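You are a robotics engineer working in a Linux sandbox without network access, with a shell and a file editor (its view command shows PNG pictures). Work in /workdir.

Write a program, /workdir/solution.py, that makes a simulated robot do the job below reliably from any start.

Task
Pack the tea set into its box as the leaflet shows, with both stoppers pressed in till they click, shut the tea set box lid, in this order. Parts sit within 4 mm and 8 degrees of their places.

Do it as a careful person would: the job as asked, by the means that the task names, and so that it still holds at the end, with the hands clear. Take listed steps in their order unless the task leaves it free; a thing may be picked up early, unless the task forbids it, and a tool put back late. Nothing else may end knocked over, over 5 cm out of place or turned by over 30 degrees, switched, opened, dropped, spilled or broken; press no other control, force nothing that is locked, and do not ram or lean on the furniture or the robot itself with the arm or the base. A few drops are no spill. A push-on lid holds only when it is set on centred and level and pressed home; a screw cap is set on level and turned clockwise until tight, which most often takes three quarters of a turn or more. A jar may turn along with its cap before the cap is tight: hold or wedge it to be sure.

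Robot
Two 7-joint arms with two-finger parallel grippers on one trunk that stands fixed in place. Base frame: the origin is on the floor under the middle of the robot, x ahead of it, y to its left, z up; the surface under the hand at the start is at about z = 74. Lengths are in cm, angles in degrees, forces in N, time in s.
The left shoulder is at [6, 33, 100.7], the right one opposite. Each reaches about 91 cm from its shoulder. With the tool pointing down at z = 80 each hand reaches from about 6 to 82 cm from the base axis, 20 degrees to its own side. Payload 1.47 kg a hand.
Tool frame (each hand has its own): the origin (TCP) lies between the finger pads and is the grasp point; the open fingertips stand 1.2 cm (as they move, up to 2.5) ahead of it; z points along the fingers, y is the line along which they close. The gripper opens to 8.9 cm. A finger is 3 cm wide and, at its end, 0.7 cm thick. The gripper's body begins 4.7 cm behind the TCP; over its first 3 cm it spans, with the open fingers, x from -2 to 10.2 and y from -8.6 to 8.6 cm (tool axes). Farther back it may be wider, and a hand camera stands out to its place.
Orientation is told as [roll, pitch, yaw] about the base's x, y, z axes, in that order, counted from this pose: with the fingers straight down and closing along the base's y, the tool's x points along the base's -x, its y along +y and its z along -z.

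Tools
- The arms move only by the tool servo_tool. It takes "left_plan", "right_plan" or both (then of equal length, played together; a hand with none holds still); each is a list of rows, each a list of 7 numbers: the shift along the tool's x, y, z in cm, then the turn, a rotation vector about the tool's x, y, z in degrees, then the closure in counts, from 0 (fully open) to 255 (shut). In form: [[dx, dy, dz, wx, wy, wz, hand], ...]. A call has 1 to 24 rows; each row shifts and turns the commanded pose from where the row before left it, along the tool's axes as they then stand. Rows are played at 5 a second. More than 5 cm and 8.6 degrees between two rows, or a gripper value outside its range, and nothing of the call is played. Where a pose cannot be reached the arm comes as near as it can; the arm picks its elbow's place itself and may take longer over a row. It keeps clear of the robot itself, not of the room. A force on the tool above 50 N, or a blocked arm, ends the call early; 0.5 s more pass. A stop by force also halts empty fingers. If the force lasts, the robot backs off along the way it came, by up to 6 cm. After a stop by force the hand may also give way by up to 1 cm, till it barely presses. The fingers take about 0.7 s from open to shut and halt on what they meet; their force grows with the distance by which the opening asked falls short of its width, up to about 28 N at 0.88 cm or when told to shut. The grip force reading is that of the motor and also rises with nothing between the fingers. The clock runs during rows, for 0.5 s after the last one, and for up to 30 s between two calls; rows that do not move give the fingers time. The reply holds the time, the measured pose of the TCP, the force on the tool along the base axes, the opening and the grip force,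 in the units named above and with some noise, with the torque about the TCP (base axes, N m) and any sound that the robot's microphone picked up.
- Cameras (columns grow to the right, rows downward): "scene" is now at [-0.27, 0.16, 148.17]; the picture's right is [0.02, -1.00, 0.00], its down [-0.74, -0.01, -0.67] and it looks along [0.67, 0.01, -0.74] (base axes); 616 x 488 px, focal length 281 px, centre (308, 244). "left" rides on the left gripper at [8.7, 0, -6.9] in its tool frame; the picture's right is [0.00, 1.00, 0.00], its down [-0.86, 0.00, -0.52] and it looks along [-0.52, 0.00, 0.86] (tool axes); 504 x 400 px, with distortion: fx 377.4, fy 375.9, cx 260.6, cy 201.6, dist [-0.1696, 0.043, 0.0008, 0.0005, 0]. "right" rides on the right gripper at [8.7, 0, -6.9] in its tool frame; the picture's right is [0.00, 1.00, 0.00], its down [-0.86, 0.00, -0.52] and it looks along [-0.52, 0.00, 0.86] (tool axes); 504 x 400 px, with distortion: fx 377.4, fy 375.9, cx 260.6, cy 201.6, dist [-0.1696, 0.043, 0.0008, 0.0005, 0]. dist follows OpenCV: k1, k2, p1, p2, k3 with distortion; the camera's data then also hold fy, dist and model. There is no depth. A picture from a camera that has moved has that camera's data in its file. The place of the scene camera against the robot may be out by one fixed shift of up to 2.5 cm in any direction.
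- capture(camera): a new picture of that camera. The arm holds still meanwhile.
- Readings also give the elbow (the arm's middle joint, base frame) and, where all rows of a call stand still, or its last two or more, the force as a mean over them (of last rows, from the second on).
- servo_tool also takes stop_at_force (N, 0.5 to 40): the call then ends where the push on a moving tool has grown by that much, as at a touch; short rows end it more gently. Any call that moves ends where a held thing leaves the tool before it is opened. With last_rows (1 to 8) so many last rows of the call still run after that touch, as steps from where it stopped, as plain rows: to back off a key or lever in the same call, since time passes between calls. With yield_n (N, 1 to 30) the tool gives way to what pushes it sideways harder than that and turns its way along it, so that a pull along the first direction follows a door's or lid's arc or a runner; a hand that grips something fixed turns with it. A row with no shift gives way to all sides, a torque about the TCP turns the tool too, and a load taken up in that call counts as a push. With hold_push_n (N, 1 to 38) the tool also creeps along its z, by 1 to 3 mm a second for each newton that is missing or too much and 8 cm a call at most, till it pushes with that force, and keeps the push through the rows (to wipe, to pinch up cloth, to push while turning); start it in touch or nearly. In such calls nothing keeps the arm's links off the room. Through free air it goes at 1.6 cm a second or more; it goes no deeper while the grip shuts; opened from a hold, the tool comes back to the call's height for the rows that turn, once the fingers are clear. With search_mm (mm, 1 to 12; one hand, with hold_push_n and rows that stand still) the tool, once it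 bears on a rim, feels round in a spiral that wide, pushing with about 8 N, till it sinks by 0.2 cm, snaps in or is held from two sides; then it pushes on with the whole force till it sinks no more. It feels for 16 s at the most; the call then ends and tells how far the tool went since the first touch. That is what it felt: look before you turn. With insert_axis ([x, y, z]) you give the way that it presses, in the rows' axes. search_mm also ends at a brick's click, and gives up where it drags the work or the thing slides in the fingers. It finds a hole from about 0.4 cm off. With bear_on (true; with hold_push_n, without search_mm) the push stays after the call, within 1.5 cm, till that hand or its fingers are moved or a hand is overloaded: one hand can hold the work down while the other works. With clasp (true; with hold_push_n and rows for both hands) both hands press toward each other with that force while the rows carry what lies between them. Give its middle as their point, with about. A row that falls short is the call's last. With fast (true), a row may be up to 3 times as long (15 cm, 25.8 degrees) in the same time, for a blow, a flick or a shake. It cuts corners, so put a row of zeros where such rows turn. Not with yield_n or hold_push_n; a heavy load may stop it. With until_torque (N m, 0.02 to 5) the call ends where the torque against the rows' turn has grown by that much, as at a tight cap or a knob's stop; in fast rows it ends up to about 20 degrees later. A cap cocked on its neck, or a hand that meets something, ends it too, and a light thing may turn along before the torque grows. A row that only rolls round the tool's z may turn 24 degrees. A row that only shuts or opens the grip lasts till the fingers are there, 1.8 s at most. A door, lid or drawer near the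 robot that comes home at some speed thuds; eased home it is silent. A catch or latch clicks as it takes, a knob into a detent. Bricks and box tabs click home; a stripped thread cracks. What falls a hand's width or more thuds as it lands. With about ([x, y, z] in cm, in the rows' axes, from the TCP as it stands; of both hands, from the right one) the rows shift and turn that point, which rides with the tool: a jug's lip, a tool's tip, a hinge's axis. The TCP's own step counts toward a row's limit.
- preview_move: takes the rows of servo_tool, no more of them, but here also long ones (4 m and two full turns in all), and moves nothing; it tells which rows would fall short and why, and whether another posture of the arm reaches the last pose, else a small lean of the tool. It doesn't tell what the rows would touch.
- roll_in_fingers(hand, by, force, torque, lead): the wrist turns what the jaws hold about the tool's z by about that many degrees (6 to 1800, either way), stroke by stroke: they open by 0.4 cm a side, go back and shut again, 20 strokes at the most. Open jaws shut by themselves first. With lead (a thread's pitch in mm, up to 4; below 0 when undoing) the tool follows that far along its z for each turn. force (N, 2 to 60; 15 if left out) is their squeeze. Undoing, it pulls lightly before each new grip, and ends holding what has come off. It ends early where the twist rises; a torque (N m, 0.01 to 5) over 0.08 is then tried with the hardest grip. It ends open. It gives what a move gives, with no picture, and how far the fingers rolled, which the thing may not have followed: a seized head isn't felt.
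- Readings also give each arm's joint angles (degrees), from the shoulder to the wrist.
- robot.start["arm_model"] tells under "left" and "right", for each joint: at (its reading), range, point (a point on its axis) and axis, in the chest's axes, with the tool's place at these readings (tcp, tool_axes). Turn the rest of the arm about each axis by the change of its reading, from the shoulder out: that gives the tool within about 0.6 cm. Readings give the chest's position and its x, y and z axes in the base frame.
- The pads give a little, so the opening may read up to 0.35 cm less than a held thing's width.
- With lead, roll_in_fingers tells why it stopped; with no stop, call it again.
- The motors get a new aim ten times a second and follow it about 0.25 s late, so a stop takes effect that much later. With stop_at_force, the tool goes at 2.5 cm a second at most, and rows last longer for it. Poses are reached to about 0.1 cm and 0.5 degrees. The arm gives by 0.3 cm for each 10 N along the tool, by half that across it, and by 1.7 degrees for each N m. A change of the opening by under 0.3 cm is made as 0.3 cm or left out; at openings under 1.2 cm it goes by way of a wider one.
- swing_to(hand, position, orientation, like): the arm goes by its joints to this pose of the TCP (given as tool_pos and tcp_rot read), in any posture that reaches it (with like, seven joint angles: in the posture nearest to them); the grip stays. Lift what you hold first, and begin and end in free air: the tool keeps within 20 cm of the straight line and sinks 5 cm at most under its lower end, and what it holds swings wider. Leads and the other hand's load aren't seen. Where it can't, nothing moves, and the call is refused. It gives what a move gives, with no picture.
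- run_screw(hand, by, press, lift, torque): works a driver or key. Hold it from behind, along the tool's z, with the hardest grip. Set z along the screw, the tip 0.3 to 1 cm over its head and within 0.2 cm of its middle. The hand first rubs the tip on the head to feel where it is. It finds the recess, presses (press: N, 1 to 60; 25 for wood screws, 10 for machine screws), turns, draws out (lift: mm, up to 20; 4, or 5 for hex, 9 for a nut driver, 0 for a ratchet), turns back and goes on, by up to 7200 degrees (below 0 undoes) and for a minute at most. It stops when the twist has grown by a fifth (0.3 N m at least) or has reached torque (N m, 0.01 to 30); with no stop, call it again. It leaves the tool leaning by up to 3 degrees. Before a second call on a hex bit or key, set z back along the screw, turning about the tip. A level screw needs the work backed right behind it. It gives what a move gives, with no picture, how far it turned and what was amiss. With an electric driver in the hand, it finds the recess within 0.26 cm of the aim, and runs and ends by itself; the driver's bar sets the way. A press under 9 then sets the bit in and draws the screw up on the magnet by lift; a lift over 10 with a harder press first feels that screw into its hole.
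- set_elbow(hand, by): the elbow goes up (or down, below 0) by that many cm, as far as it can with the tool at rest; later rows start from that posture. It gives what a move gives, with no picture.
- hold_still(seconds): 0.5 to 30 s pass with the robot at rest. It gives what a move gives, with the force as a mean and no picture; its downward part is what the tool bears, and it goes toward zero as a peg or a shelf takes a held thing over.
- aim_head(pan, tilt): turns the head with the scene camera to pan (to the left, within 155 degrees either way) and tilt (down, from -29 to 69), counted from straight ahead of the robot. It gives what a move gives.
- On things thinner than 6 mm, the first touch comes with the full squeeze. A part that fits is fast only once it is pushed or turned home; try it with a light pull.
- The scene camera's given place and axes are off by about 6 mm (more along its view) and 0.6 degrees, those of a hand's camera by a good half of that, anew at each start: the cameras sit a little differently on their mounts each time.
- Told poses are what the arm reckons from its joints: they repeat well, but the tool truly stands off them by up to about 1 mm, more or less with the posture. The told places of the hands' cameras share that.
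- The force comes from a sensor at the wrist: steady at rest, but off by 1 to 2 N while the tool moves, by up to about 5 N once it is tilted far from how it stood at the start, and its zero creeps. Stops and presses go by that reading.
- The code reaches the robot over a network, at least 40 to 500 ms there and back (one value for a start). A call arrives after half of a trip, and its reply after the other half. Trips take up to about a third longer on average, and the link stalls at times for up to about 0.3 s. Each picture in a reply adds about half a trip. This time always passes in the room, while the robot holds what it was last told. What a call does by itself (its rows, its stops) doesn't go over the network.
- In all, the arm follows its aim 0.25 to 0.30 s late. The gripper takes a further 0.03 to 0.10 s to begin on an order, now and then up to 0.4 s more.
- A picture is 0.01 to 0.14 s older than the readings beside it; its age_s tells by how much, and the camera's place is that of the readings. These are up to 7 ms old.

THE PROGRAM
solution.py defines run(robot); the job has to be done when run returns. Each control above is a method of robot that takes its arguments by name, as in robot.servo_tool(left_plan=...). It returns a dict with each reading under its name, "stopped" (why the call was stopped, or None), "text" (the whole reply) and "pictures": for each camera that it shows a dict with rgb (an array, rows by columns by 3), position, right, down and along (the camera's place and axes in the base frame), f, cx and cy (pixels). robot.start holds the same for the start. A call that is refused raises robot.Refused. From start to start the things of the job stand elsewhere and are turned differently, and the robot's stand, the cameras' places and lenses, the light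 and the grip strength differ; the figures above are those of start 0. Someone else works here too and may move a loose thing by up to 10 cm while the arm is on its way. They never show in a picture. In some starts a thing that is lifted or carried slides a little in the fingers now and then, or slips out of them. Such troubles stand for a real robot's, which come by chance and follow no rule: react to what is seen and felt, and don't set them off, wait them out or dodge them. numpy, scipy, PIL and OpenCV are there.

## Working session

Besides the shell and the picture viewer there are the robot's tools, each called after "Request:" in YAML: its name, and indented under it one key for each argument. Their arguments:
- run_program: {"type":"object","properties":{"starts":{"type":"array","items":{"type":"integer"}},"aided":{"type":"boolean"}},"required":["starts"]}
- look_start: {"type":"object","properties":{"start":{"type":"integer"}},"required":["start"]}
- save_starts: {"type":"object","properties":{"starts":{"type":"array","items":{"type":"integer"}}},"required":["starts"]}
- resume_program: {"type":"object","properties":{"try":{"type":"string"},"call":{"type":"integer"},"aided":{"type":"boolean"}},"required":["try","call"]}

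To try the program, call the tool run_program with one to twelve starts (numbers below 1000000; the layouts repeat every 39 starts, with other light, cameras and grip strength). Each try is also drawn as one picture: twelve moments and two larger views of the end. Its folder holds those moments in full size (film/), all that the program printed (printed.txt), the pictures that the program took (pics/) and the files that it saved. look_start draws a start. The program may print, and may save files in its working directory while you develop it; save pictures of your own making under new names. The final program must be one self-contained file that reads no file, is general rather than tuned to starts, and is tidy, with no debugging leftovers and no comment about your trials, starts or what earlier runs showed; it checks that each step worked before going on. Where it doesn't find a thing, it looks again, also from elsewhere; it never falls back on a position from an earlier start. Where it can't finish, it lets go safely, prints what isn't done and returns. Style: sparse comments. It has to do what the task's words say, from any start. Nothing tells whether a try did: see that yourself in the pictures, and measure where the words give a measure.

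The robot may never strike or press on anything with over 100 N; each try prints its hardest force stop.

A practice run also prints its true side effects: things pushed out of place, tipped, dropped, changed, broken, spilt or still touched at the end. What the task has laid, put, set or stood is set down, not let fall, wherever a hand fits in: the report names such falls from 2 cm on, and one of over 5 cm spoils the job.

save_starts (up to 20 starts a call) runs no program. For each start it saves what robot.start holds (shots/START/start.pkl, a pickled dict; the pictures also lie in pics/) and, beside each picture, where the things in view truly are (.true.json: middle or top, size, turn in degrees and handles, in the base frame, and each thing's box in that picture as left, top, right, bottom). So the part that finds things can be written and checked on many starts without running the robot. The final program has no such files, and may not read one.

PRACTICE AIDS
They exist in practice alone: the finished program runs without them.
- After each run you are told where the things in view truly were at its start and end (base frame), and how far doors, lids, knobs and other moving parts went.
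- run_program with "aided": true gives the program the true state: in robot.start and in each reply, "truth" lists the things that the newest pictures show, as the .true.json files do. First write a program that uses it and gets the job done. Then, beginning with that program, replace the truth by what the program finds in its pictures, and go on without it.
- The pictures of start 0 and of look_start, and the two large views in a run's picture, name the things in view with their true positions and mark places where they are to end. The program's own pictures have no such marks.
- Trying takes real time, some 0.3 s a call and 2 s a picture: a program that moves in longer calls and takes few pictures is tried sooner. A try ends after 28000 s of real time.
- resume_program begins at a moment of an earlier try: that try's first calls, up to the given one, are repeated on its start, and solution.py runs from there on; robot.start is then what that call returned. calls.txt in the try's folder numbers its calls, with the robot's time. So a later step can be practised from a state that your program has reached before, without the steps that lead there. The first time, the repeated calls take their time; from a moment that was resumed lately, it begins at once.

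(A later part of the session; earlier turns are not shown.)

```bash
cd /workdir; cat dev/mk.py dev/lay.py dev/side.py dev/ba2.py; ls runs/009_start24 runs/009_start24/pics runs/009_start27 runs/009_start27/pics
```

```text
import sys,cv2,numpy as np,glob
# usage: mk.py rundir cols scale idx...   (idx into sorted list of non-000 pics)
d=sys.argv[1];cols=int(sys.argv[2]);sc=float(sys.argv[3])
fs=sorted(glob.glob(f'/workdir/runs/{d}*/pics/*.png'),key=lambda f:(int(f.split('/')[-1].split('_')[0]),f))
fs=[f for f in fs if not f.split('/')[-1].startswith('000')]
idx=[]
for a in sys.argv[4:]:
    if ':' in a: x,y=a.split(':'); idx+=list(range(int(x),min(int(y),len(fs))))
    else: idx.append(int(a))
ims=[]
for i in idx:
    im=cv2.imread(fs[i])
    if 'scene' not in fs[i]: im=im[::-1,::-1]
    im=cv2.resize(im,(int(504*sc),int(400*sc)),interpolation=cv2.INTER_CUBIC if sc>1 else cv2.INTER_AREA)
    cv2.putText(im,f"{i}:"+fs[i].split('/')[-1][:-4],(5,20),0,0.6,(0,0,255),2); ims.append(im)
while len(ims)%cols: ims.append(np.zeros_like(ims[0]))
cv2.imwrite('/workdir/dev/v.png',np.vstack([np.hstack(ims[i:i+cols]) for i in range(0,len(ims),cols)]))
print(len(fs))
import json,numpy as np,sys,pickle
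def things(s):
    th={}
    for c in ('scene','left','right'):
        for t in json.load(open(f'/workdir/shots/{s}/pics/000_{c}.true.json'))['things']:
            th[(t['name'],tuple(t.get('centre',t.get('top',[0]))))]=t
    return list(th.values())
if __name__=='__main__':
  for s in [0,39,78,1,40,7,46,15,54]:
    print(s,[(t['name'][-6:],t['centre'],t['yaw']) for t in things(s)[:4]])
  names={}
  for s in range(39):
    T=things(s)
    for t in T:
        names.setdefault(t['name'],set()).add(str((t.get('size'),t.get('foot_top_z'),t.get('tilt'))))
        if 'size' not in t: print(s,t)
    b=T[0]; pot=[t for t in T if t['name']=='celadon pot']
    far=max((min(np.hypot(t['centre'][0]-6,t['centre'][1]-y) for y in(33,-33)),t['name']) for t in T if 'size' in t)
    print(s,b['centre'][:2],b['yaw'],'pot',[(p['centre'][:2],p['yaw']) for p in pot],'far %.0f %s'%far)
  for k,v in names.items(): print(k,v)
import pickle,numpy as np,cv2,sys
from cam import *
from kin import rot_of
L=pickle.load(open('/workdir/runs/008_start24/log.pkl','rb'))
def rect(c,o,ex,ez,xr,zr,S,step=1):
    u,v=np.meshgrid(np.arange(xr[0],xr[1],1/S),np.arange(zr[1],zr[0],-1/S))
    m=c.proj(o+u[...,None]*ex+v[...,None]*ez).astype(np.float32)-.5
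    im=cv2.remap(c.rgb,m[...,0],m[...,1],cv2.INTER_CUBIC)[...,::-1]
    im=(255*(im/255.)**.6).astype(np.uint8).copy();g=im.copy()
    for x in range(xr[0],xr[1],step): cv2.line(g,((x-xr[0])*S,0),((x-xr[0])*S,im.shape[0]),(255,0,0) if x%5==0 else (0,255,255),1)
    for y in range(zr[0],zr[1],step): cv2.line(g,(0,(zr[1]-y)*S),(im.shape[1],(zr[1]-y)*S),(255,0,0) if y%5==0 else (0,255,255),1)
    return cv2.addWeighted(im,.6,g,.4,0)
D={l[0]:l for l in L}
Z=np.array([0,0,1.]);X=np.array([1.,0,0])
if sys.argv[1]=='hand':
    a=[rect(Cam(D[t][3]),np.array([48,8,95.]),X,Z,(-12,12),(-4,17),26) for t in ('hand_x0','hand_x150','hand_y')]
    b=rect(Cam(D['arm_y'][3]),np.array([48,8,95.]),X,Z,(-24,12),(-4,38),17)
    c=rect(Cam(D['finger_y'][3]),np.array([48,8-4.5,95.]),X,Z,(-5,5),(-3,8),64)
    out=np.zeros((546+714,624*3,3),np.uint8);out[:546]=np.hstack(a);out[546:,:612]=b;out[546:546+704,700:1340]=c
else:
    ims=[]
    for i,l in enumerate(L):
        if l[0].startswith('side') and l[0][5:] not in('potlid','pitcher'):
            h=L[i-1];p=np.array(h[2][h[1]+'_tool_pos'])
            ims.append(rect(Cam(l[3]),p,X,Z,(-4,4),(-6,2),60))
    out=np.vstack([np.hstack(ims[:4]),np.hstack(ims[4:8])])
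cv2.imwrite('v.png' if sys.argv[1]=='hand' else 'v2.png',out)
import sys;W_=float(sys.argv[1])
import pickle,numpy as np,cv2
from cam import *
from scipy.spatial.transform import Rotation as Rot
from scipy.optimize import least_squares
from scipy.ndimage import map_coordinates,gaussian_filter1d
np.set_printoptions(precision=3,suppress=True,linewidth=170)
L=[l for l in pickle.load(open('/workdir/runs/007_start0/log.pkl','rb')) if l[0]=='box']
circ=np.array([[-14.5+5.8*i,-7.03,2.45] for i in range(6)]+[[-13.55,5.95,2.82],[-2.9,5.95,3.7],[6.09,5.95,2.98],[13.55,5.95,2.82],[-11.86,-.87,2.14],[11.9,-.9,1.8]])
rect=np.array([-5.05,6.14,-2.9,.32,-8.96,2.25,4.93,6.97])
def model(circ,rect):
    P=[];N=[]
    for i,(x,y,r) in enumerate(circ):
        a=np.arange(40)*np.pi/20
        if i==7: a=a[np.abs(np.sin(a))>0.4]
        n=np.c_[np.cos(a),np.sin(a)];P.append([x,y]+r*n);N.append(n)
    x0,x1,y0,y1,s0,s1,t0,t1=rect
    def seg(a,b,n,k):
        t=np.linspace(0.1,0.9,k)[:,None];P.append(np.array(a)*(1-t)+np.array(b)*t);N.append(np.tile(n,(k,1)))
    seg((x0,y0),(x1,y0),(0,-1),20);seg((x0,y1),(x1,y1),(0,1),20);seg((x0,y0),(x0,y1),(-1,0),8);seg((x1,y0),(x1,y1),(1,0),8)
    seg((s0,t0),(s0,t1),(-1,0),6);seg((s1,t0),(s1,t1),(1,0),6)
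    seg((s0,t0),(-6.8,t0),(0,-1),6);seg((s0,t1),(-6.8,t1),(0,1),6)
    return np.vstack(P),np.vstack(N)
def corr(c,d):
    k=Cam.__new__(Cam);k.__dict__=dict(c.__dict__);k.p=c.p+c.R@d[:3]+d[6:9];k.R=c.R@Rot.from_rotvec(d[3:6],degrees=True).as_matrix();k.K=c.K.copy();k.K[0,0]*=1+d[9]/100;k.K[1,1]*=1+d[9]/100;k.K[0,2]+=d[10];k.K[1,2]+=d[11];k.dist=c.dist+np.r_[d[12]/100,0,0,0,0];return k
cams=[(0 if l[1]=='left' else 1,Cam(l[3])) for l in L]
def world(b,P):
    a=np.radians(b[2]);return np.c_[b[0]+P[:,0]*np.cos(a)-P[:,1]*np.sin(a),b[1]+P[:,0]*np.sin(a)+P[:,1]*np.cos(a),np.full(len(P),b[3])]
def unpack(x): return x[:4],x[4:30].reshape(2,13),x[30:66].reshape(12,3),x[66:74]
x=np.r_[56.5,5.6,-88,77.4,np.zeros(26),circ.ravel(),rect]
x0=x.copy()
for span in (14,8,4,3,3):
    b,D,C,Rc=unpack(x);P,N=model(C,Rc);obs=[]
    for h,c in cams:
        k=corr(c,D[h]);u=k.proj(world(b,P));tg=k.proj(world(b,P+0.01*np.c_[-N[:,1],N[:,0]]))-u
        n=np.c_[tg[:,1],-tg[:,0]];n/=np.linalg.norm(n,axis=1)[:,None];n*=np.sign((n*(k.proj(world(b,P+0.01*N))-u)).sum(1))[:,None]
        t=np.arange(-span-2,span+2.01,.25);S=u[:,None]+n[:,None]*t[:,None]
        im=c.rgb.astype(float);g=im[...,0]+im[...,1]
        v=map_coordinates(g,[S[...,1],S[...,0]],order=1,cval=np.nan)
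        d=gaussian_filter1d(v,3,axis=1,order=1)[:,8:-8]*4;ok=np.isfinite(d).all(1);d=np.nan_to_num(d)
        j=d.argmax(1);ok&=(j>0)&(j<d.shape[1]-1)&(d.max(1)>6)&(np.nanmin(v,axis=1)>70)
        obs.append((ok,u+n*t[8:-8][j][:,None],n))
    def res(x,split=False):
        b,D,C,Rc=unpack(x);P,N=model(C,Rc);W=world(b,P)
        r=[((corr(c,D[h]).proj(W[ok])-o[ok])*n[ok]).sum(1) for (h,c),(ok,o,n) in zip(cams,obs)]
        if split: return r
        pr=np.r_[C[:6,0].mean(),C[:6,1].mean()+7.03,C[0,1]-C[5,1]]*1e3
        return np.r_[np.concatenate(r),pr,(x-x0)[30:]*(30 if span>5 else .1),D[0,6:9]*100,D[:,9:].ravel()*W_]
    x=least_squares(res,x,loss='cauchy',f_scale=span/5).x
b,D,C,Rc=unpack(x);print(b,D,C,Rc,sep='\n')
print(np.array([np.median(np.abs(r)) for r in res(x,True)]))
for (h,c),(ok,o,n),l in zip(cams,obs,L):
    P,N=model(C,Rc);k=corr(c,D[h])
    s=least_squares(lambda e:((k.proj(world(b+np.r_[e[:3],e[3]],P[ok]))-o[ok])*n[ok]).sum(1),np.zeros(4),loss='cauchy',f_scale=.5)
    print(h,l[2][l[1]+'_tool_pos'],l[2][l[1]+'_tcp_rot'],s.x,np.median(np.abs(s.fun)).round(2))
pickle.dump((b,D),open('cal0.pkl','wb'))
runs/009_start24:
calls.txt
film
film.png
log.pkl
pics
printed.txt
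solution.py

runs/009_start24/pics:
000_left.json
000_left.png
000_right.json
000_right.png
000_scene.json
000_scene.png
005_right.json
005_right.png
009_left.json
009_left.png
016_left.json
016_left.png
020_right.json
020_right.png
030_left.json
030_left.png
037_left.json
037_left.png
041_right.json
041_right.png
053_left.json
053_left.png
057_right.json
057_right.png
064_right.json
064_right.png
068_left.json
068_left.png
078_right.json
078_right.png
085_right.json
085_right.png
089_left.json
089_left.png
098_right.json
098_right.png
105_right.json
105_right.png
109_left.json
109_left.png
120_right.json
120_right.png

runs/009_start27:
calls.txt
film
film.png
pics
printed.txt
solution.py

runs/009_start27/pics:
000_left.json
000_left.png
000_right.json
000_right.png
000_scene.json
000_scene.png
005_left.json
005_left.png
007_right.json
007_right.png
012_right.json
012_right.png
016_right.json
016_right.png
020_right.json
020_right.png
023_right.json
023_right.png
027_right.json
027_right.png
031_right.json
031_right.png
034_right.json
034_right.png
```

```bash
cd /workdir; python3 dev/mk.py 009_start27 3 1 0:9; cp dev/v.png dev/m0.png; cat > dev/side2.py <<'E'
import pickle,numpy as np,cv2,sys
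from cam import *
L=pickle.load(open('/workdir/runs/009_start24/log.pkl','rb'))
def rect(c,o,ex,ez,xr,zr,S,step=1):
    u,v=np.meshgrid(np.arange(xr[0],xr[1],1/S),np.arange(zr[1],zr[0],-1/S))
    m=c.proj(o+u[...,None]*ex+v[...,None]*ez).astype(np.float32)-.5
    im=cv2.remap(c.rgb,m[...,0],m[...,1],cv2.INTER_CUBIC)[...,::-1]
    im=(255*(im/255.)**.6).astype(np.uint8).copy();g=im.copy()
    for x in range(xr[0],xr[1],step): cv2.line(g,((x-xr[0])*S,0),((x-xr[0])*S,im.shape[0]),(255,0,0) if x%5==0 else (0,255,255),1)
    for y in range(zr[0],zr[1],step): cv2.line(g,(0,(zr[1]-y)*S),(im.shape[1],(zr[1]-y)*S),(255,0,0) if y%5==0 else (0,255,255),1)
    return cv2.addWeighted(im,.6,g,.4,0)
Z=np.array([0,0,1.]);X=np.array([1.,0,0])
ims=[]
for i,l in enumerate(L):
    if l[0].startswith('side'):
        h=L[i-1];p=np.array(h[2][h[1]+'_tool_pos'])
        ims.append(rect(Cam(l[3]),p,X,Z,(-4,4),(-8,1),55))
cv2.imwrite('v2.png',np.hstack(ims))
E
cd dev; python3 side2.py
```

```text
9
```

View /workdir/dev/m0.png

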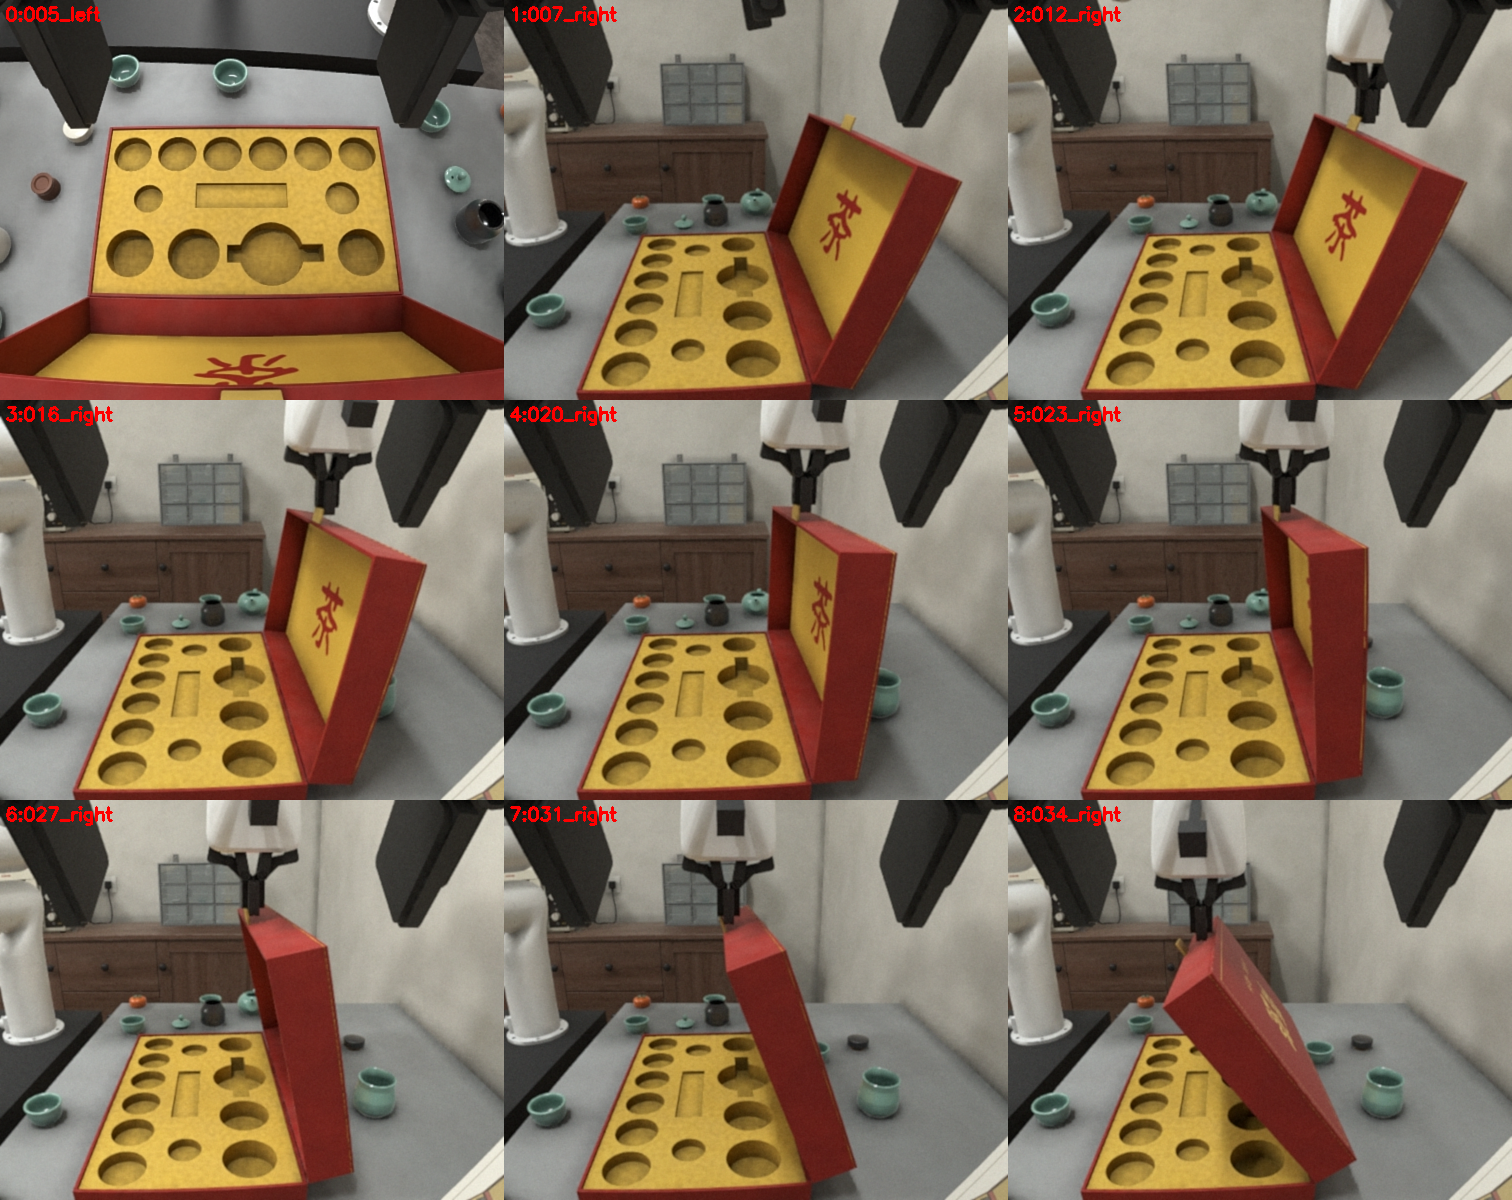

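View /workdir/dev/v2.png

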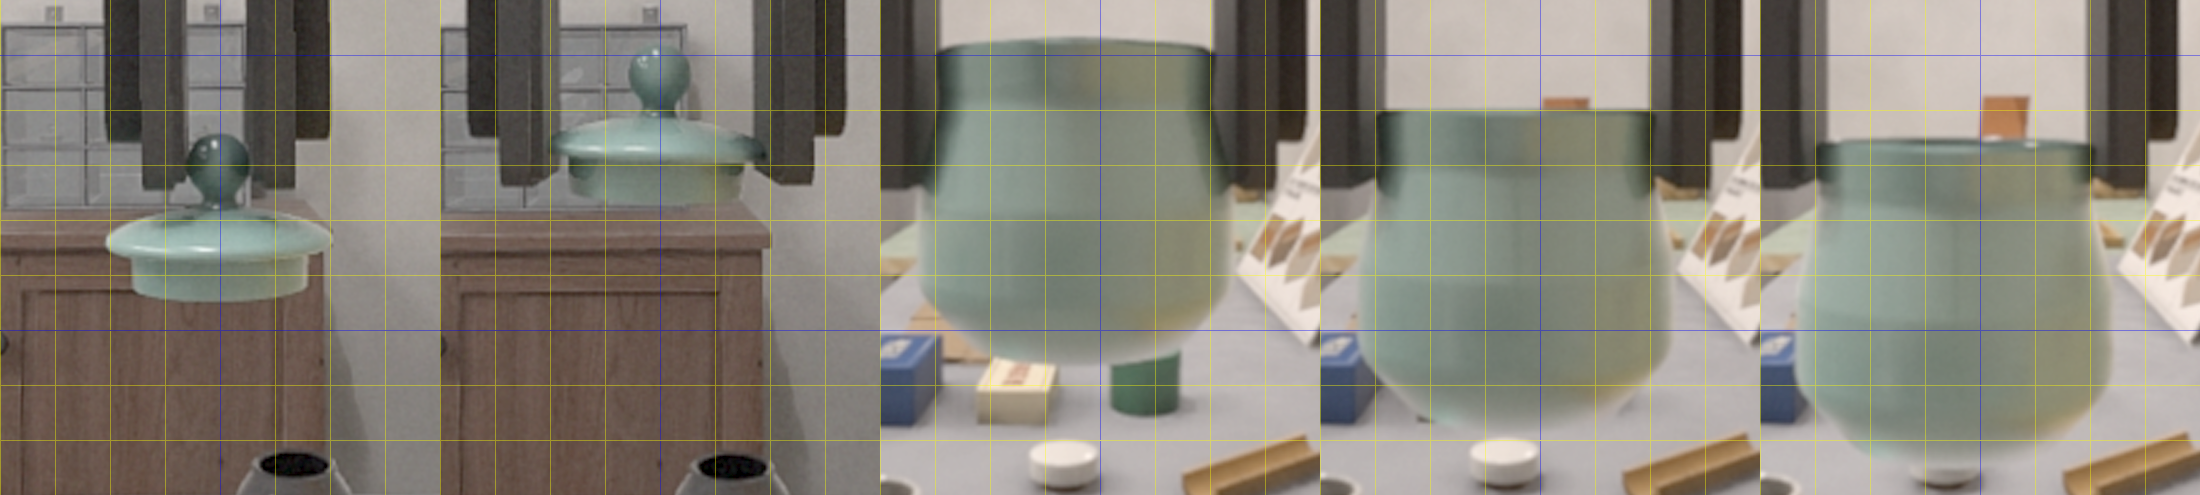

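```bash
cd /workdir; cat runs/009_start27/printed.txt | cut -c1-260; tail -5 runs/009_start27/calls.txt | cut -c1-300; ls runs/009_start27/film
```

```text
want [35, -45, 115] 180 0 [-22.49 -29.06   0.   113.86  -0.01  95.19 -22.47] [0.]
got 3.1 [35.04, -44.93, 114.99] [0.2, 0.1, 179.9] [-21.7, -29.2, -0.4, 114.0, -0.3, 95.0, -21.9] [0.1, 0.2, 0.0] 8.89 None
want [35, 35, 115] 180 0 [ -3.9  -33.25   0.   116.7   -0.01  96.54  -3.93] [0.]
got 6.6 [35.03, 35.01, 114.97] [0.1, -0.1, 179.8] [-2.9, -33.1, -0.7, 116.6, -0.3, 96.6, -3.7] [0.3, -0.2, -0.2] 8.89 None
want [52, 8, 112] 184 10 [31.08  2.64 -0.   91.08 -5.85 78.12 35.84] [0.]
got 8.2 [51.99, 7.95, 111.93] [-0.3, 9.9, -176.1] [28.1, 2.8, 3.2, 90.9, -6.2, 78.3, 36.0] [0.3, -0.4, -0.3] 8.89 None
[(108.0, [[62.5, 9.0, 99.8]])]
want [50, -25, 106] 90 -40 [ -9.18  -5.56  -0.01 114.59  39.95  81.19  70.79] [0.]
got 10.9 [50.05, -24.99, 105.96] [0.3, -40.0, 89.7] [-11.2, -5.4, 1.9, 114.5, 40.1, 81.4, 70.8] [-1.4, -0.5, 0.1] 8.89 None
want [ 64.68   9.   107.86] 94 0 [ 22.26  41.42   0.    39.    -0.    99.58 -63.77] [0.]
got 13.8 [64.69, 9.0, 107.87] [-0.1, 0.1, 94.1] [21.9, 41.0, 0.9, 39.8, -0.5, 99.1, -63.4] [0.3, 0.0, 0.1] 8.89 None
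STOP stopped in row 7 (left hand): the force on the tool changed by as much as was asked; the commanded pose now lies on the row's line, as far along as the tool got
behind 18.5 [64.09, 9.14, 102.21] [0.1, 0.0, 93.6] [21.5, 33.1, 1.3, 62.3, -0.7, 84.7, -63.7] [0.9, 0.1, 0.5] 0.0 stopped in row 7 (left hand): the force on the tool changed by as much as was asked; the commanded pose now lies on the row's line, as far along a
at 100 21.0 [60.05, 8.89, 103.16] [-0.3, 0.1, 94.3] [22.6, 23.3, 1.9, 75.8, -0.8, 80.6, -61.2] [1.9, 0.7, 4.4] 0.0 None
[2.0, 0.7, 4.7] []
[]
at 92 24.7 [56.74, 8.66, 103.5] [0.2, 0.0, 93.9] [23.5, 17.2, 2.6, 83.9, -0.7, 79.1, -60.0] [0.9, 1.3, 7.9] 0.0 None
[0.6, 1.0, 7.6] []
[]
at 85 28.3 [53.88, 8.42, 103.43] [0.0, 0.1, 94.0] [24.2, 11.8, 3.3, 91.3, -0.6, 76.9, -58.4] [-1.0, 1.8, 9.3] 0.0 None
[-0.3, 1.5, 9.2] []
[]
at 78 31.8 [51.21, 8.23, 103.1] [-0.2, -0.3, 94.1] [25.1, 7.2, 4.1, 97.8, -0.9, 75.0, -56.6] [-1.3, 1.8, 9.4] 0.0 None
[-1.4, 1.9, 9.6] []
[]
at 70 35.4 [47.95, 7.96, 102.19] [0.3, -0.3, 94.0] [25.9, 2.4, 5.1, 105.0, -0.3, 73.0, -54.9] [-2.7, 2.4, 8.0] 0.0 None
[-2.8, 2.2, 8.0] []
[]
at 60 39.3 [44.21, 7.71, 100.41] [0.4, 0.2, 94.0] [26.8, -3.3, 6.3, 114.4, 0.8, 69.0, -53.2] [-1.7, -0.6, 3.6] 0.0 None
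[-0.2, -0.1, 0.1] []
[]
24 37.0 s hold_still
25 37.1 s capture
26 39.3 s servo_tool
27 40.9 s hold_still
28 41.0 s capture
00_0s.png
01_7s.png
02_7s.png
03_14s.png
04_21s.png
05_21s.png
06_26s.png
07_26s.png
08_32s.png
09_37s.png
10_37s.png
11_41s.png
```

View /workdir/runs/009_start27/film.png

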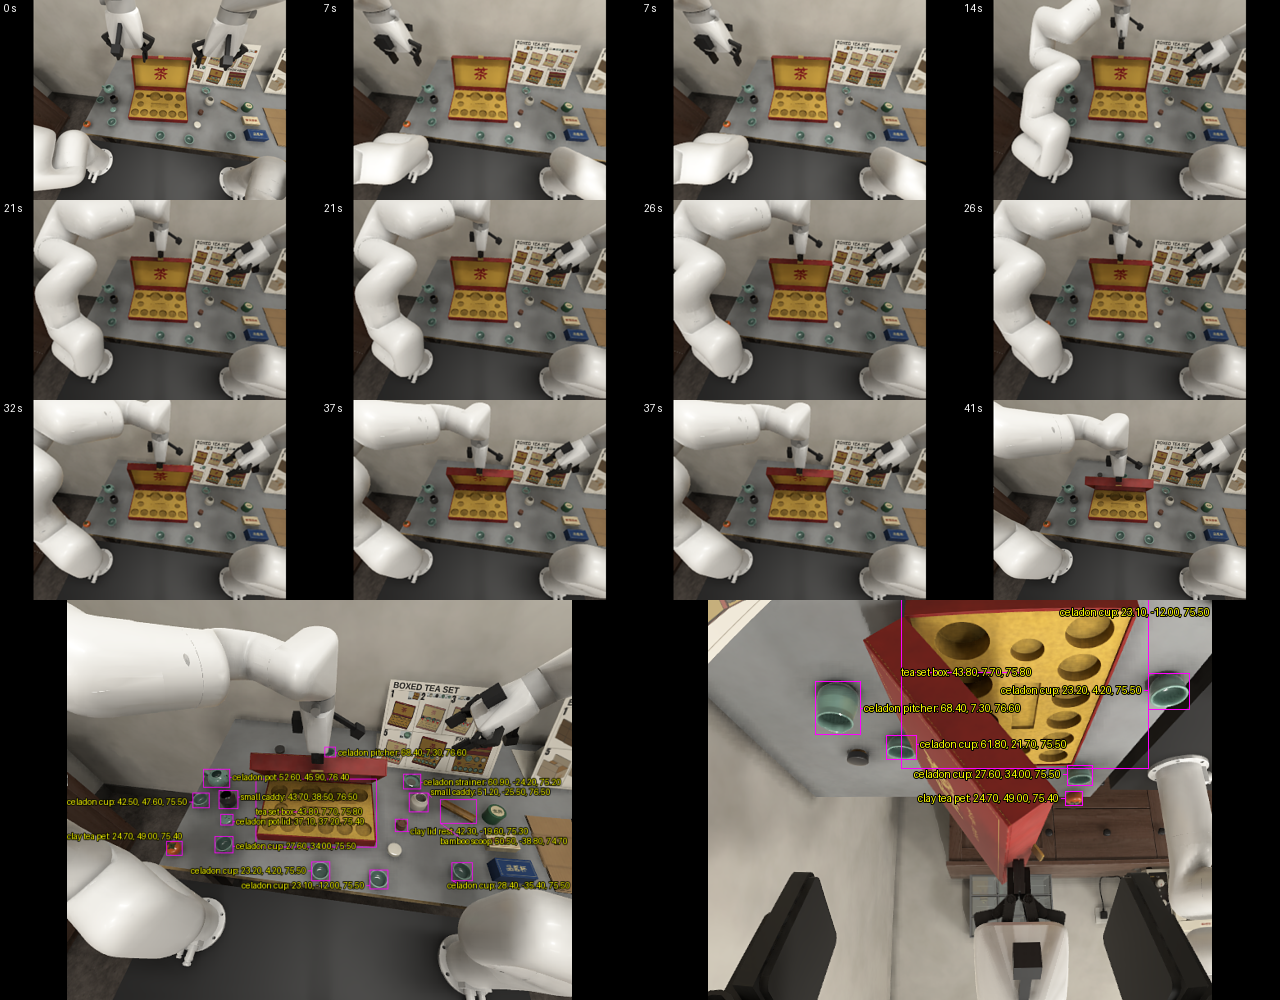

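```bash
cd /workdir/dev; cat > mont2.py <<'E'
import cv2,numpy as np,sys
ss=list(range(int(sys.argv[1]),int(sys.argv[2])));ims=[]
for s in ss:
    im=cv2.imread(f'/workdir/shots/{s}/pics/000_scene.png')[40:380,110:616].copy()
    cv2.putText(im,str(s),(5,25),0,0.8,(0,0,255),2);ims.append(cv2.resize(im,None,fx=.78,fy=.78,interpolation=cv2.INTER_AREA))
while len(ims)%5: ims.append(ims[0]*0)
cv2.imwrite(sys.argv[3],np.vstack([np.hstack(ims[i:i+5]) for i in range(0,len(ims),5)]))
E
python3 mont2.py 0 20 m1.png; python3 mont2.py 20 39 m2.png
```

```text
(no output)
```

View /workdir/dev/m1.png

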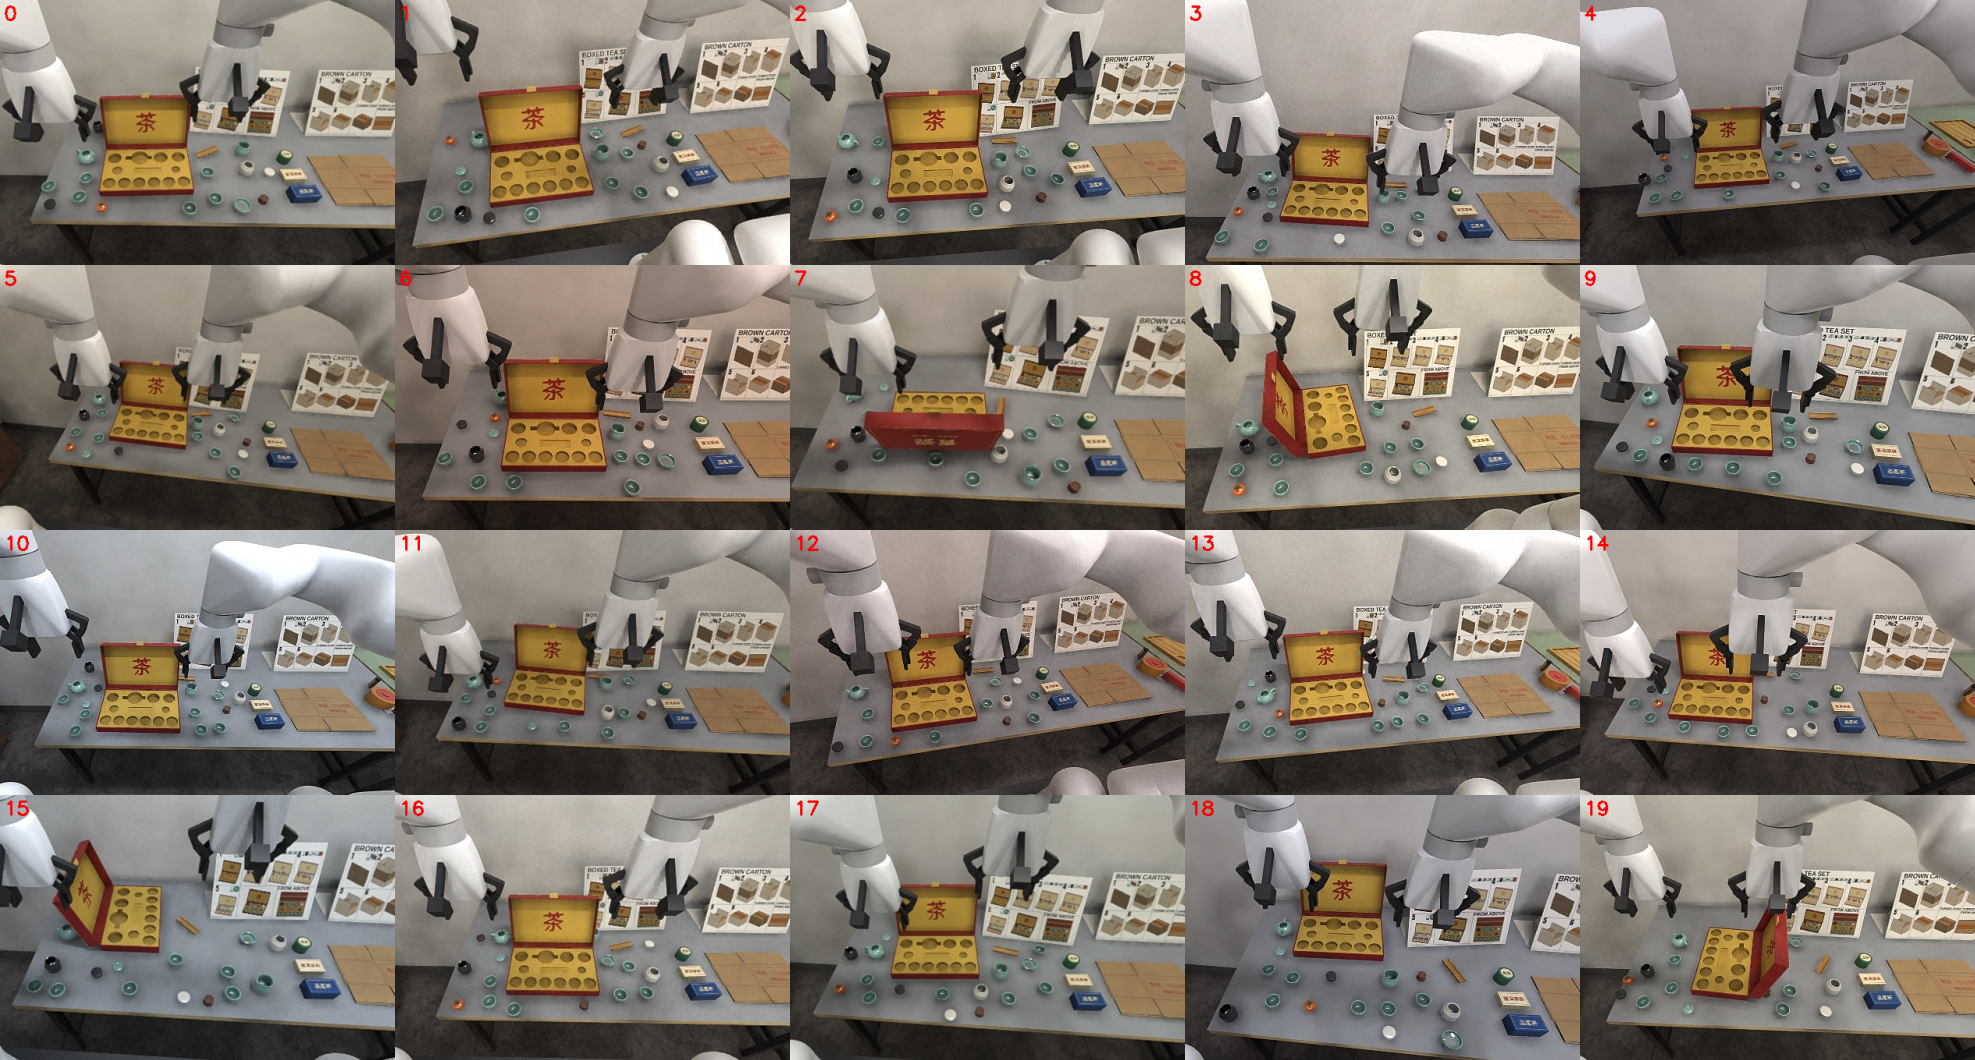

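View /workdir/dev/m2.png

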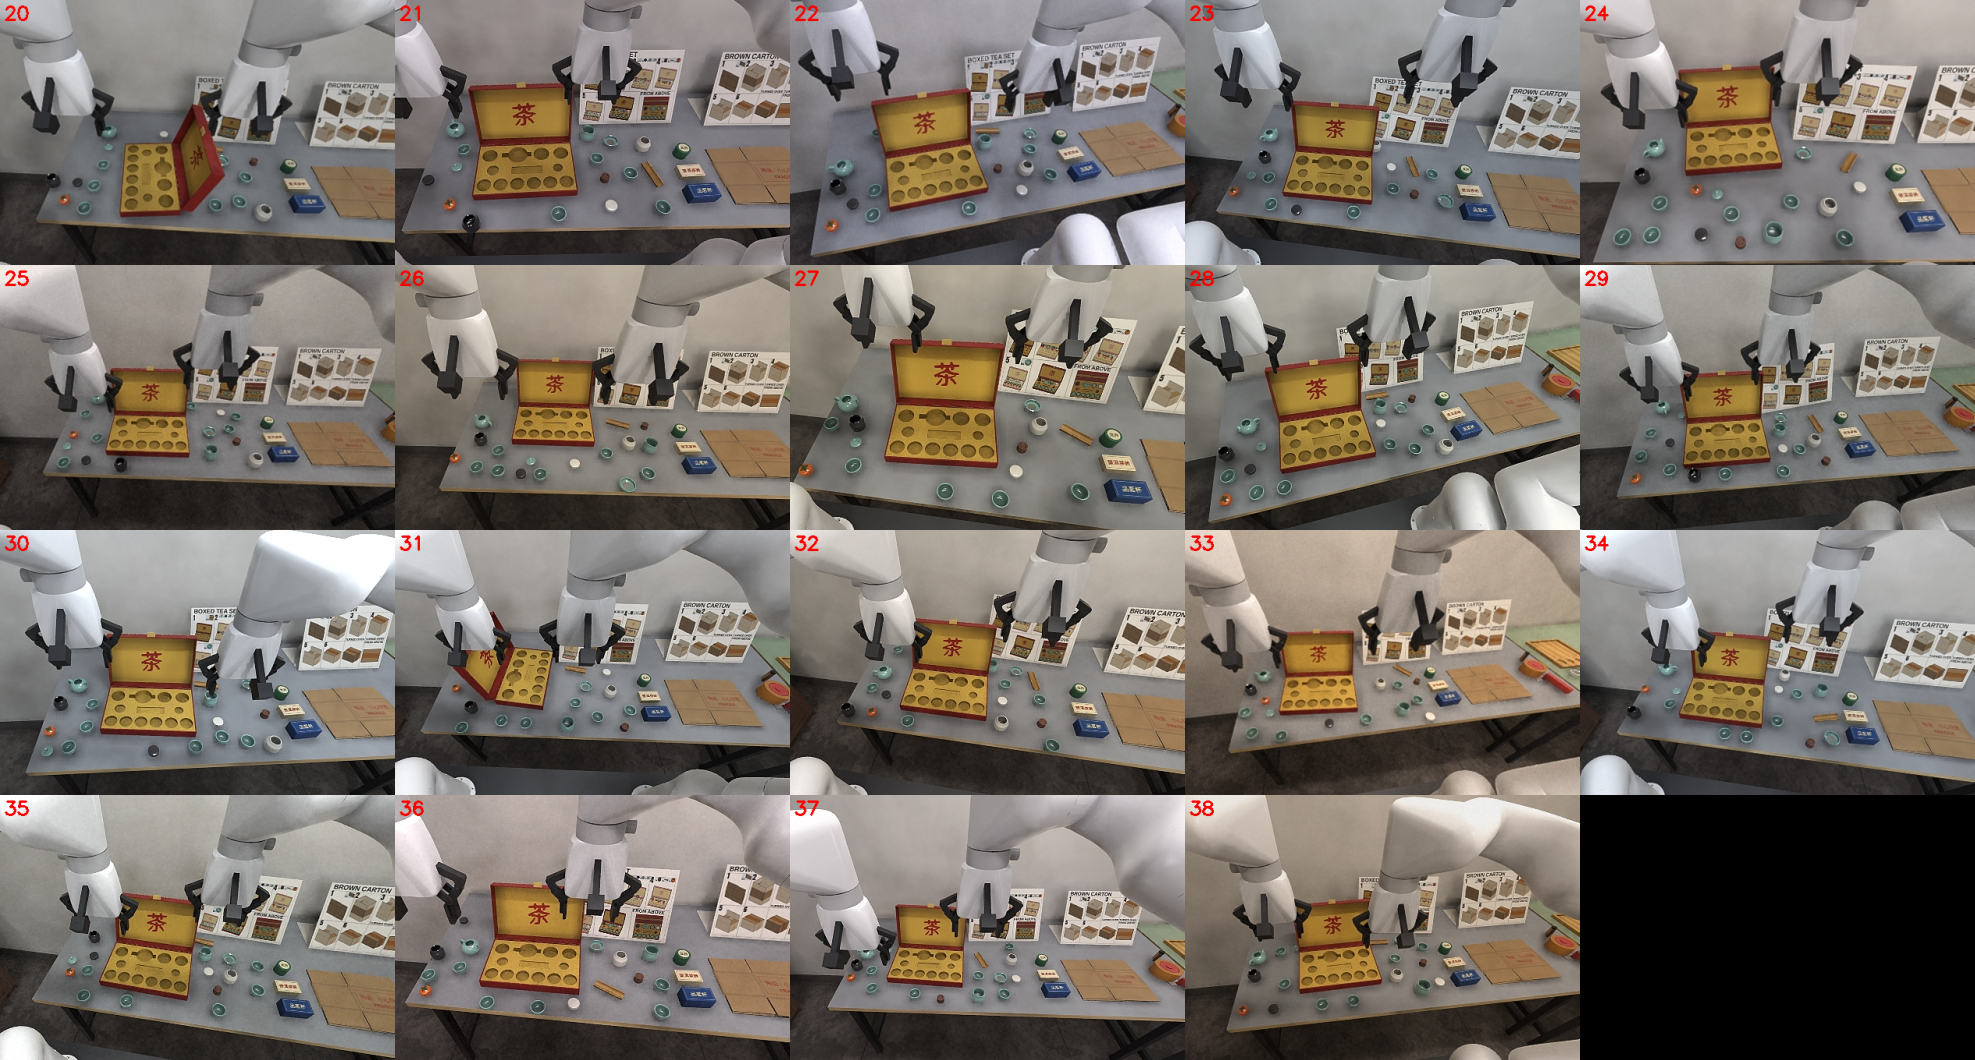

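```bash
cd /workdir; cat dev/k0.py dev/lib0.py dev/exp_common.py > solution.py; cat >> solution.py <<'E'
def run(robot):
    b=B(robot); K={h:Kin(robot.start,h) for h in ('left','right')}
    box=robot.start['truth'][0]; c=np.array(box['centre']); a=np.radians(box['yaw'])
    U=np.array([np.cos(a),np.sin(a),0]);V=np.array([-np.sin(a),np.cos(a),0]);c[2]=74
    out=[]
    def sw(h,p,yaw,tilt):
        R=tool_rot(yaw,tilt);P=np.array([p],float);k=K[h]
        q,e=k.ik(P,R[None],k.seed(P,R[None]),25,0.)
        if e[0]>.3 or abs(q[0,6])>3 or q[0,3]<.45: return False
        try: b.st=robot.swing_to(hand=h,position=list(map(float,p)),orientation=list(map(float,rpy_of(R))),like=list(map(float,np.degrees(q[0]))))
        except robot.Refused as e: return False
        return True
    def pic(h,tag):
        r=robot.capture(camera=h); p=dict(r['pictures'][h]); p['rgb']=cv2.imencode('.png',p['rgb'])[1]
        out.append((tag,h,{k:v for k,v in b.st.items() if k not in('pictures','truth','arm_model')},p,r['truth']))
    def look(h,cam,yaw,tilt,tag):
        R=tool_rot(yaw,tilt)
        if sw(h,np.array(cam)-R@np.array([8.7,0,-6.9]),yaw,tilt): pic(h,tag); return True
    sw('right',[28,-48,112],170,10); sw('left',[28,48,112],190,10); pic('scene','scene')
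    for h,sg in (('left',1),('right',-1)):
        look(h,[38,34*sg,119],180,31,'near')
        look(h,[c[0]-6,c[1]+6*sg,120],180-25*sg,31,'box')
        look(h,[66,32*sg,119],180,36,'far')
        for su in (1,-1):
            done=False
            for v in (34,30,26,22):
                cam=c+32*su*U+v*V+[0,0,42]; d=c+22*V-cam
                if cam[0]>82 or cam[1]*sg<-5 or done: continue
                al=np.degrees(np.arctan2(np.hypot(*d[:2]),-d[2]));az=np.degrees(np.arctan2(d[1],d[0]))
                done=look(h,cam,az,31-al,'behind') or look(h,cam,az+180,31+al,'behind')
        sw(h,[28,48*sg,112],180+10*sg,10)
    pickle.dump((out,{k:v for k,v in robot.start.items() if k!='pictures'}),open('log.pkl','wb'))
    print([o[0] for o in out])
E
```

```text
(no output)
```

Request:
run_program:
  starts: [0,7,27]
  aided: true

```text
start 0: the program ran to its end; ended at 26 s after 17 calls; force stops 0; side effects: none; picture: runs/010_start0/film.png
truly, at the start (base frame, cm): tea set box middle [56.5, 5.6, 75.8], turned -88.0 degrees; celadon pot middle [64.1, 32.8, 76.4], turned -117.0 degrees; celadon pitcher middle [69.2, -37.2, 76.6], turned 175.0 degrees; celadon strainer middle [40.4, -30.1, 75.2], turned 56.0 degrees; small caddy middle [83.7, 30.9, 76.5], turned 15.0 degrees; small caddy middle [57.8, -36.2, 76.5], turned 163.0 degrees; celadon cup middle [47.7, 43.6, 75.5], turned 175.0 degrees; celadon cup middle [52.0, 29.8, 75.5], turned -87.0 degrees; celadon cup middle [43.2, 30.6, 75.5], turned 148.0 degrees; celadon cup middle [38.8, -10.7, 75.5], turned 126.0 degrees; celadon cup middle [55.6, -19.6, 75.5], turned 71.0 degrees; celadon cup middle [43.1, -20.7, 75.5], turned -48.0 degrees; clay tea pet middle [39.6, 21.5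, 75.4], turned 4.0 degrees; clay lid rest middle [43.4, -39.1, 75.3], turned -105.0 degrees; bamboo scoop middle [68.6, -21.6, 74.7], turned -62.0 degrees; caddy stopper middle [40.4, 41.1, 75.1], turned 120.0 degrees
truly, at the end (base frame, cm): tea set box middle [56.5, 5.6, 75.8], turned -88.0 degrees; celadon pot middle [64.1, 32.8, 76.4], turned -117.0 degrees; celadon pot lid middle [77.7, 20.1, 75.4], turned 40.0 degrees; celadon pitcher middle [69.2, -37.2, 76.6], turned 175.0 degrees; celadon strainer middle [40.4, -30.1, 75.2], turned 56.0 degrees; small caddy middle [83.7, 30.9, 76.5], turned 15.0 degrees; small caddy middle [57.8, -36.2, 76.5], turned 163.0 degrees; celadon cup middle [47.7, 43.6, 75.5], turned 175.0 degrees; celadon cup middle [52.0, 29.8, 75.5], turned -87.0 degrees; celadon cup middle [43.2, 30.6, 75.5], turned 148.0 degrees; celadon cup middle [38.8, -10.7, 75.5], turned 126.0 degrees; celadon cup middle [55.6, -19.6, 75.5], turned 71.0 degrees; celadon cup middle [43.1, -20.7, 75.5], turned -48.0 degrees; clay tea pet middle [39.6, 21.5, 75.4], turned 4.0 degrees; clay lid rest middle [43.4, -39.1, 75.3], turned -105.0 degrees; bamboo scoop middle [68.6, -21.6, 74.7], turned -62.0 degrees
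['scene', 'near', 'box', 'far', 'near', 'box', 'far']

start 7: the program ran to its end; ended at 34 s after 21 calls; force stops 0; side effects: none; picture: runs/010_start7/film.png
truly, at the start (base frame, cm): tea set box middle [59.7, 6.1, 75.8], turned 91.0 degrees; celadon pot middle [69.4, 42.2, 76.4], turned -11.0 degrees; celadon pot lid middle [75.6, 30.9, 75.4], turned 167.0 degrees; celadon pitcher middle [35.6, -24.4, 76.6], turned 148.0 degrees; celadon strainer middle [59.1, -37.9, 75.2], turned -33.0 degrees; small caddy middle [49.3, 34.6, 76.5], turned 104.0 degrees; small caddy middle [43.4, -15.3, 76.5], turned -174.0 degrees; celadon cup middle [40.4, 6.0, 75.5], turned -168.0 degrees; celadon cup middle [58.5, 33.1, 75.5], turned -167.0 degrees; celadon cup middle [41.2, 25.4, 75.5], turned 102.0 degrees; celadon cup middle [52.4, -27.2, 75.5], turned 15.0 degrees; celadon cup middle [39.9, -35.3, 75.5], turned -172.0 degrees; celadon cup middle [33.9, -6.1, 75.5], turned -100.0 degrees; clay tea pet middle [45.5, 43.6, 75.4], turned -136.0 degrees; clay lid rest middle [33.0, -37.9, 75.3], turned 139.0 degrees; bamboo scoop middle [66.3, -18.4, 74.7], turned 171.0 degrees
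truly, at the end (base frame, cm): tea set box middle [59.7, 6.1, 75.8], turned 91.0 degrees; celadon pot middle [69.4, 42.2, 76.4], turned -11.0 degrees; celadon pot lid middle [75.6, 30.9, 75.4], turned 167.0 degrees; celadon pitcher middle [35.6, -24.4, 76.6], turned 148.0 degrees; celadon strainer middle [59.1, -37.9, 75.2], turned -33.0 degrees; small caddy middle [49.3, 34.6, 76.5], turned 104.0 degrees; small caddy middle [43.4, -15.3, 76.5], turned -174.0 degrees; celadon cup middle [40.4, 6.0, 75.5], turned -168.0 degrees; celadon cup middle [58.5, 33.1, 75.5], turned -167.0 degrees; celadon cup middle [41.2, 25.4, 75.5], turned 102.0 degrees; celadon cup middle [52.4, -27.2, 75.5], turned 15.0 degrees; celadon cup middle [39.9, -35.3, 75.5], turned -172.0 degrees; celadon cup middle [33.9, -6.1, 75.5], turned -100.0 degrees; clay tea pet middle [45.5, 43.6, 75.4], turned -136.0 degrees; clay lid rest middle [33.0, -37.9, 75.3], turned 139.0 degrees; bamboo scoop middle [66.3, -18.4, 74.7], turned 171.0 degrees
['scene', 'near', 'box', 'far', 'behind', 'near', 'box', 'far', 'behind']

start 27: the program ran to its end; ended at 32 s after 21 calls; force stops 0; side effects: none; picture: runs/010_start27/film.png
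truly, at the start (base frame, cm): tea set box middle [43.8, 7.7, 75.8], turned -86.0 degrees; celadon pot middle [52.6, 45.9, 76.4], turned -97.0 degrees; celadon pot lid middle [37.1, 37.2, 75.4], turned -90.0 degrees; celadon strainer middle [60.9, -24.2, 75.2], turned 178.0 degrees; small caddy middle [43.7, 38.5, 76.5], turned 178.0 degrees; small caddy middle [51.2, -25.5, 76.5], turned -152.0 degrees; celadon cup middle [42.5, 47.6, 75.5], turned 67.0 degrees; celadon cup middle [27.6, 34.0, 75.5], turned -33.0 degrees; celadon cup middle [23.2, 4.2, 75.5], turned -115.0 degrees; celadon cup middle [28.4, -35.4, 75.5], turned -35.0 degrees; celadon cup middle [23.1, -12.0, 75.5], turned -171.0 degrees; clay tea pet middle [24.7, 49.0, 75.4], turned 146.0 degrees; clay lid rest middle [42.3, -19.6, 75.3], turned -112.0 degrees; bamboo scoop middle [50.5, -38.8, 74.7], turned -121.0 degrees; caddy stopper middle [33.0, -17.0, 75.1], turned 103.0 degrees; tea set box lid middle [61.7, 9.0, 87.3], turned to 108.0 degrees (shut 0.0, open 108.0)
truly, at the end (base frame, cm): tea set box middle [43.8, 7.7, 75.8], turned -86.0 degrees; celadon pot middle [52.6, 45.9, 76.4], turned -97.0 degrees; celadon pot lid middle [37.1, 37.2, 75.4], turned -90.0 degrees; celadon pitcher middle [68.4, 7.3, 76.6], turned -91.0 degrees; celadon strainer middle [60.9, -24.2, 75.2], turned 178.0 degrees; small caddy middle [43.7, 38.5, 76.5], turned 178.0 degrees; small caddy middle [51.2, -25.5, 76.5], turned -152.0 degrees; celadon cup middle [42.5, 47.6, 75.5], turned 67.0 degrees; celadon cup middle [61.8, 21.7, 75.5], turned 58.0 degrees; celadon cup middle [27.6, 34.0, 75.5], turned -33.0 degrees; celadon cup middle [23.2, 4.2, 75.5], turned -115.0 degrees; celadon cup middle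 [28.4, -35.4, 75.5], turned -35.0 degrees; celadon cup middle [23.1, -12.0, 75.5], turned -171.0 degrees; clay tea pet middle [24.7, 49.0, 75.4], turned 146.0 degrees; clay lid rest middle [42.3, -19.6, 75.3], turned -112.0 degrees; bamboo scoop middle [50.5, -38.8, 74.7], turned -121.0 degrees
truly, parts that move: tea set box lid turns from 0 (shut) to 108 (open) degrees: 108 at the start, 108 to 108 on the way, 108 at the end
['scene', 'near', 'box', 'far', 'behind', 'near', 'box', 'far', 'behind']
```

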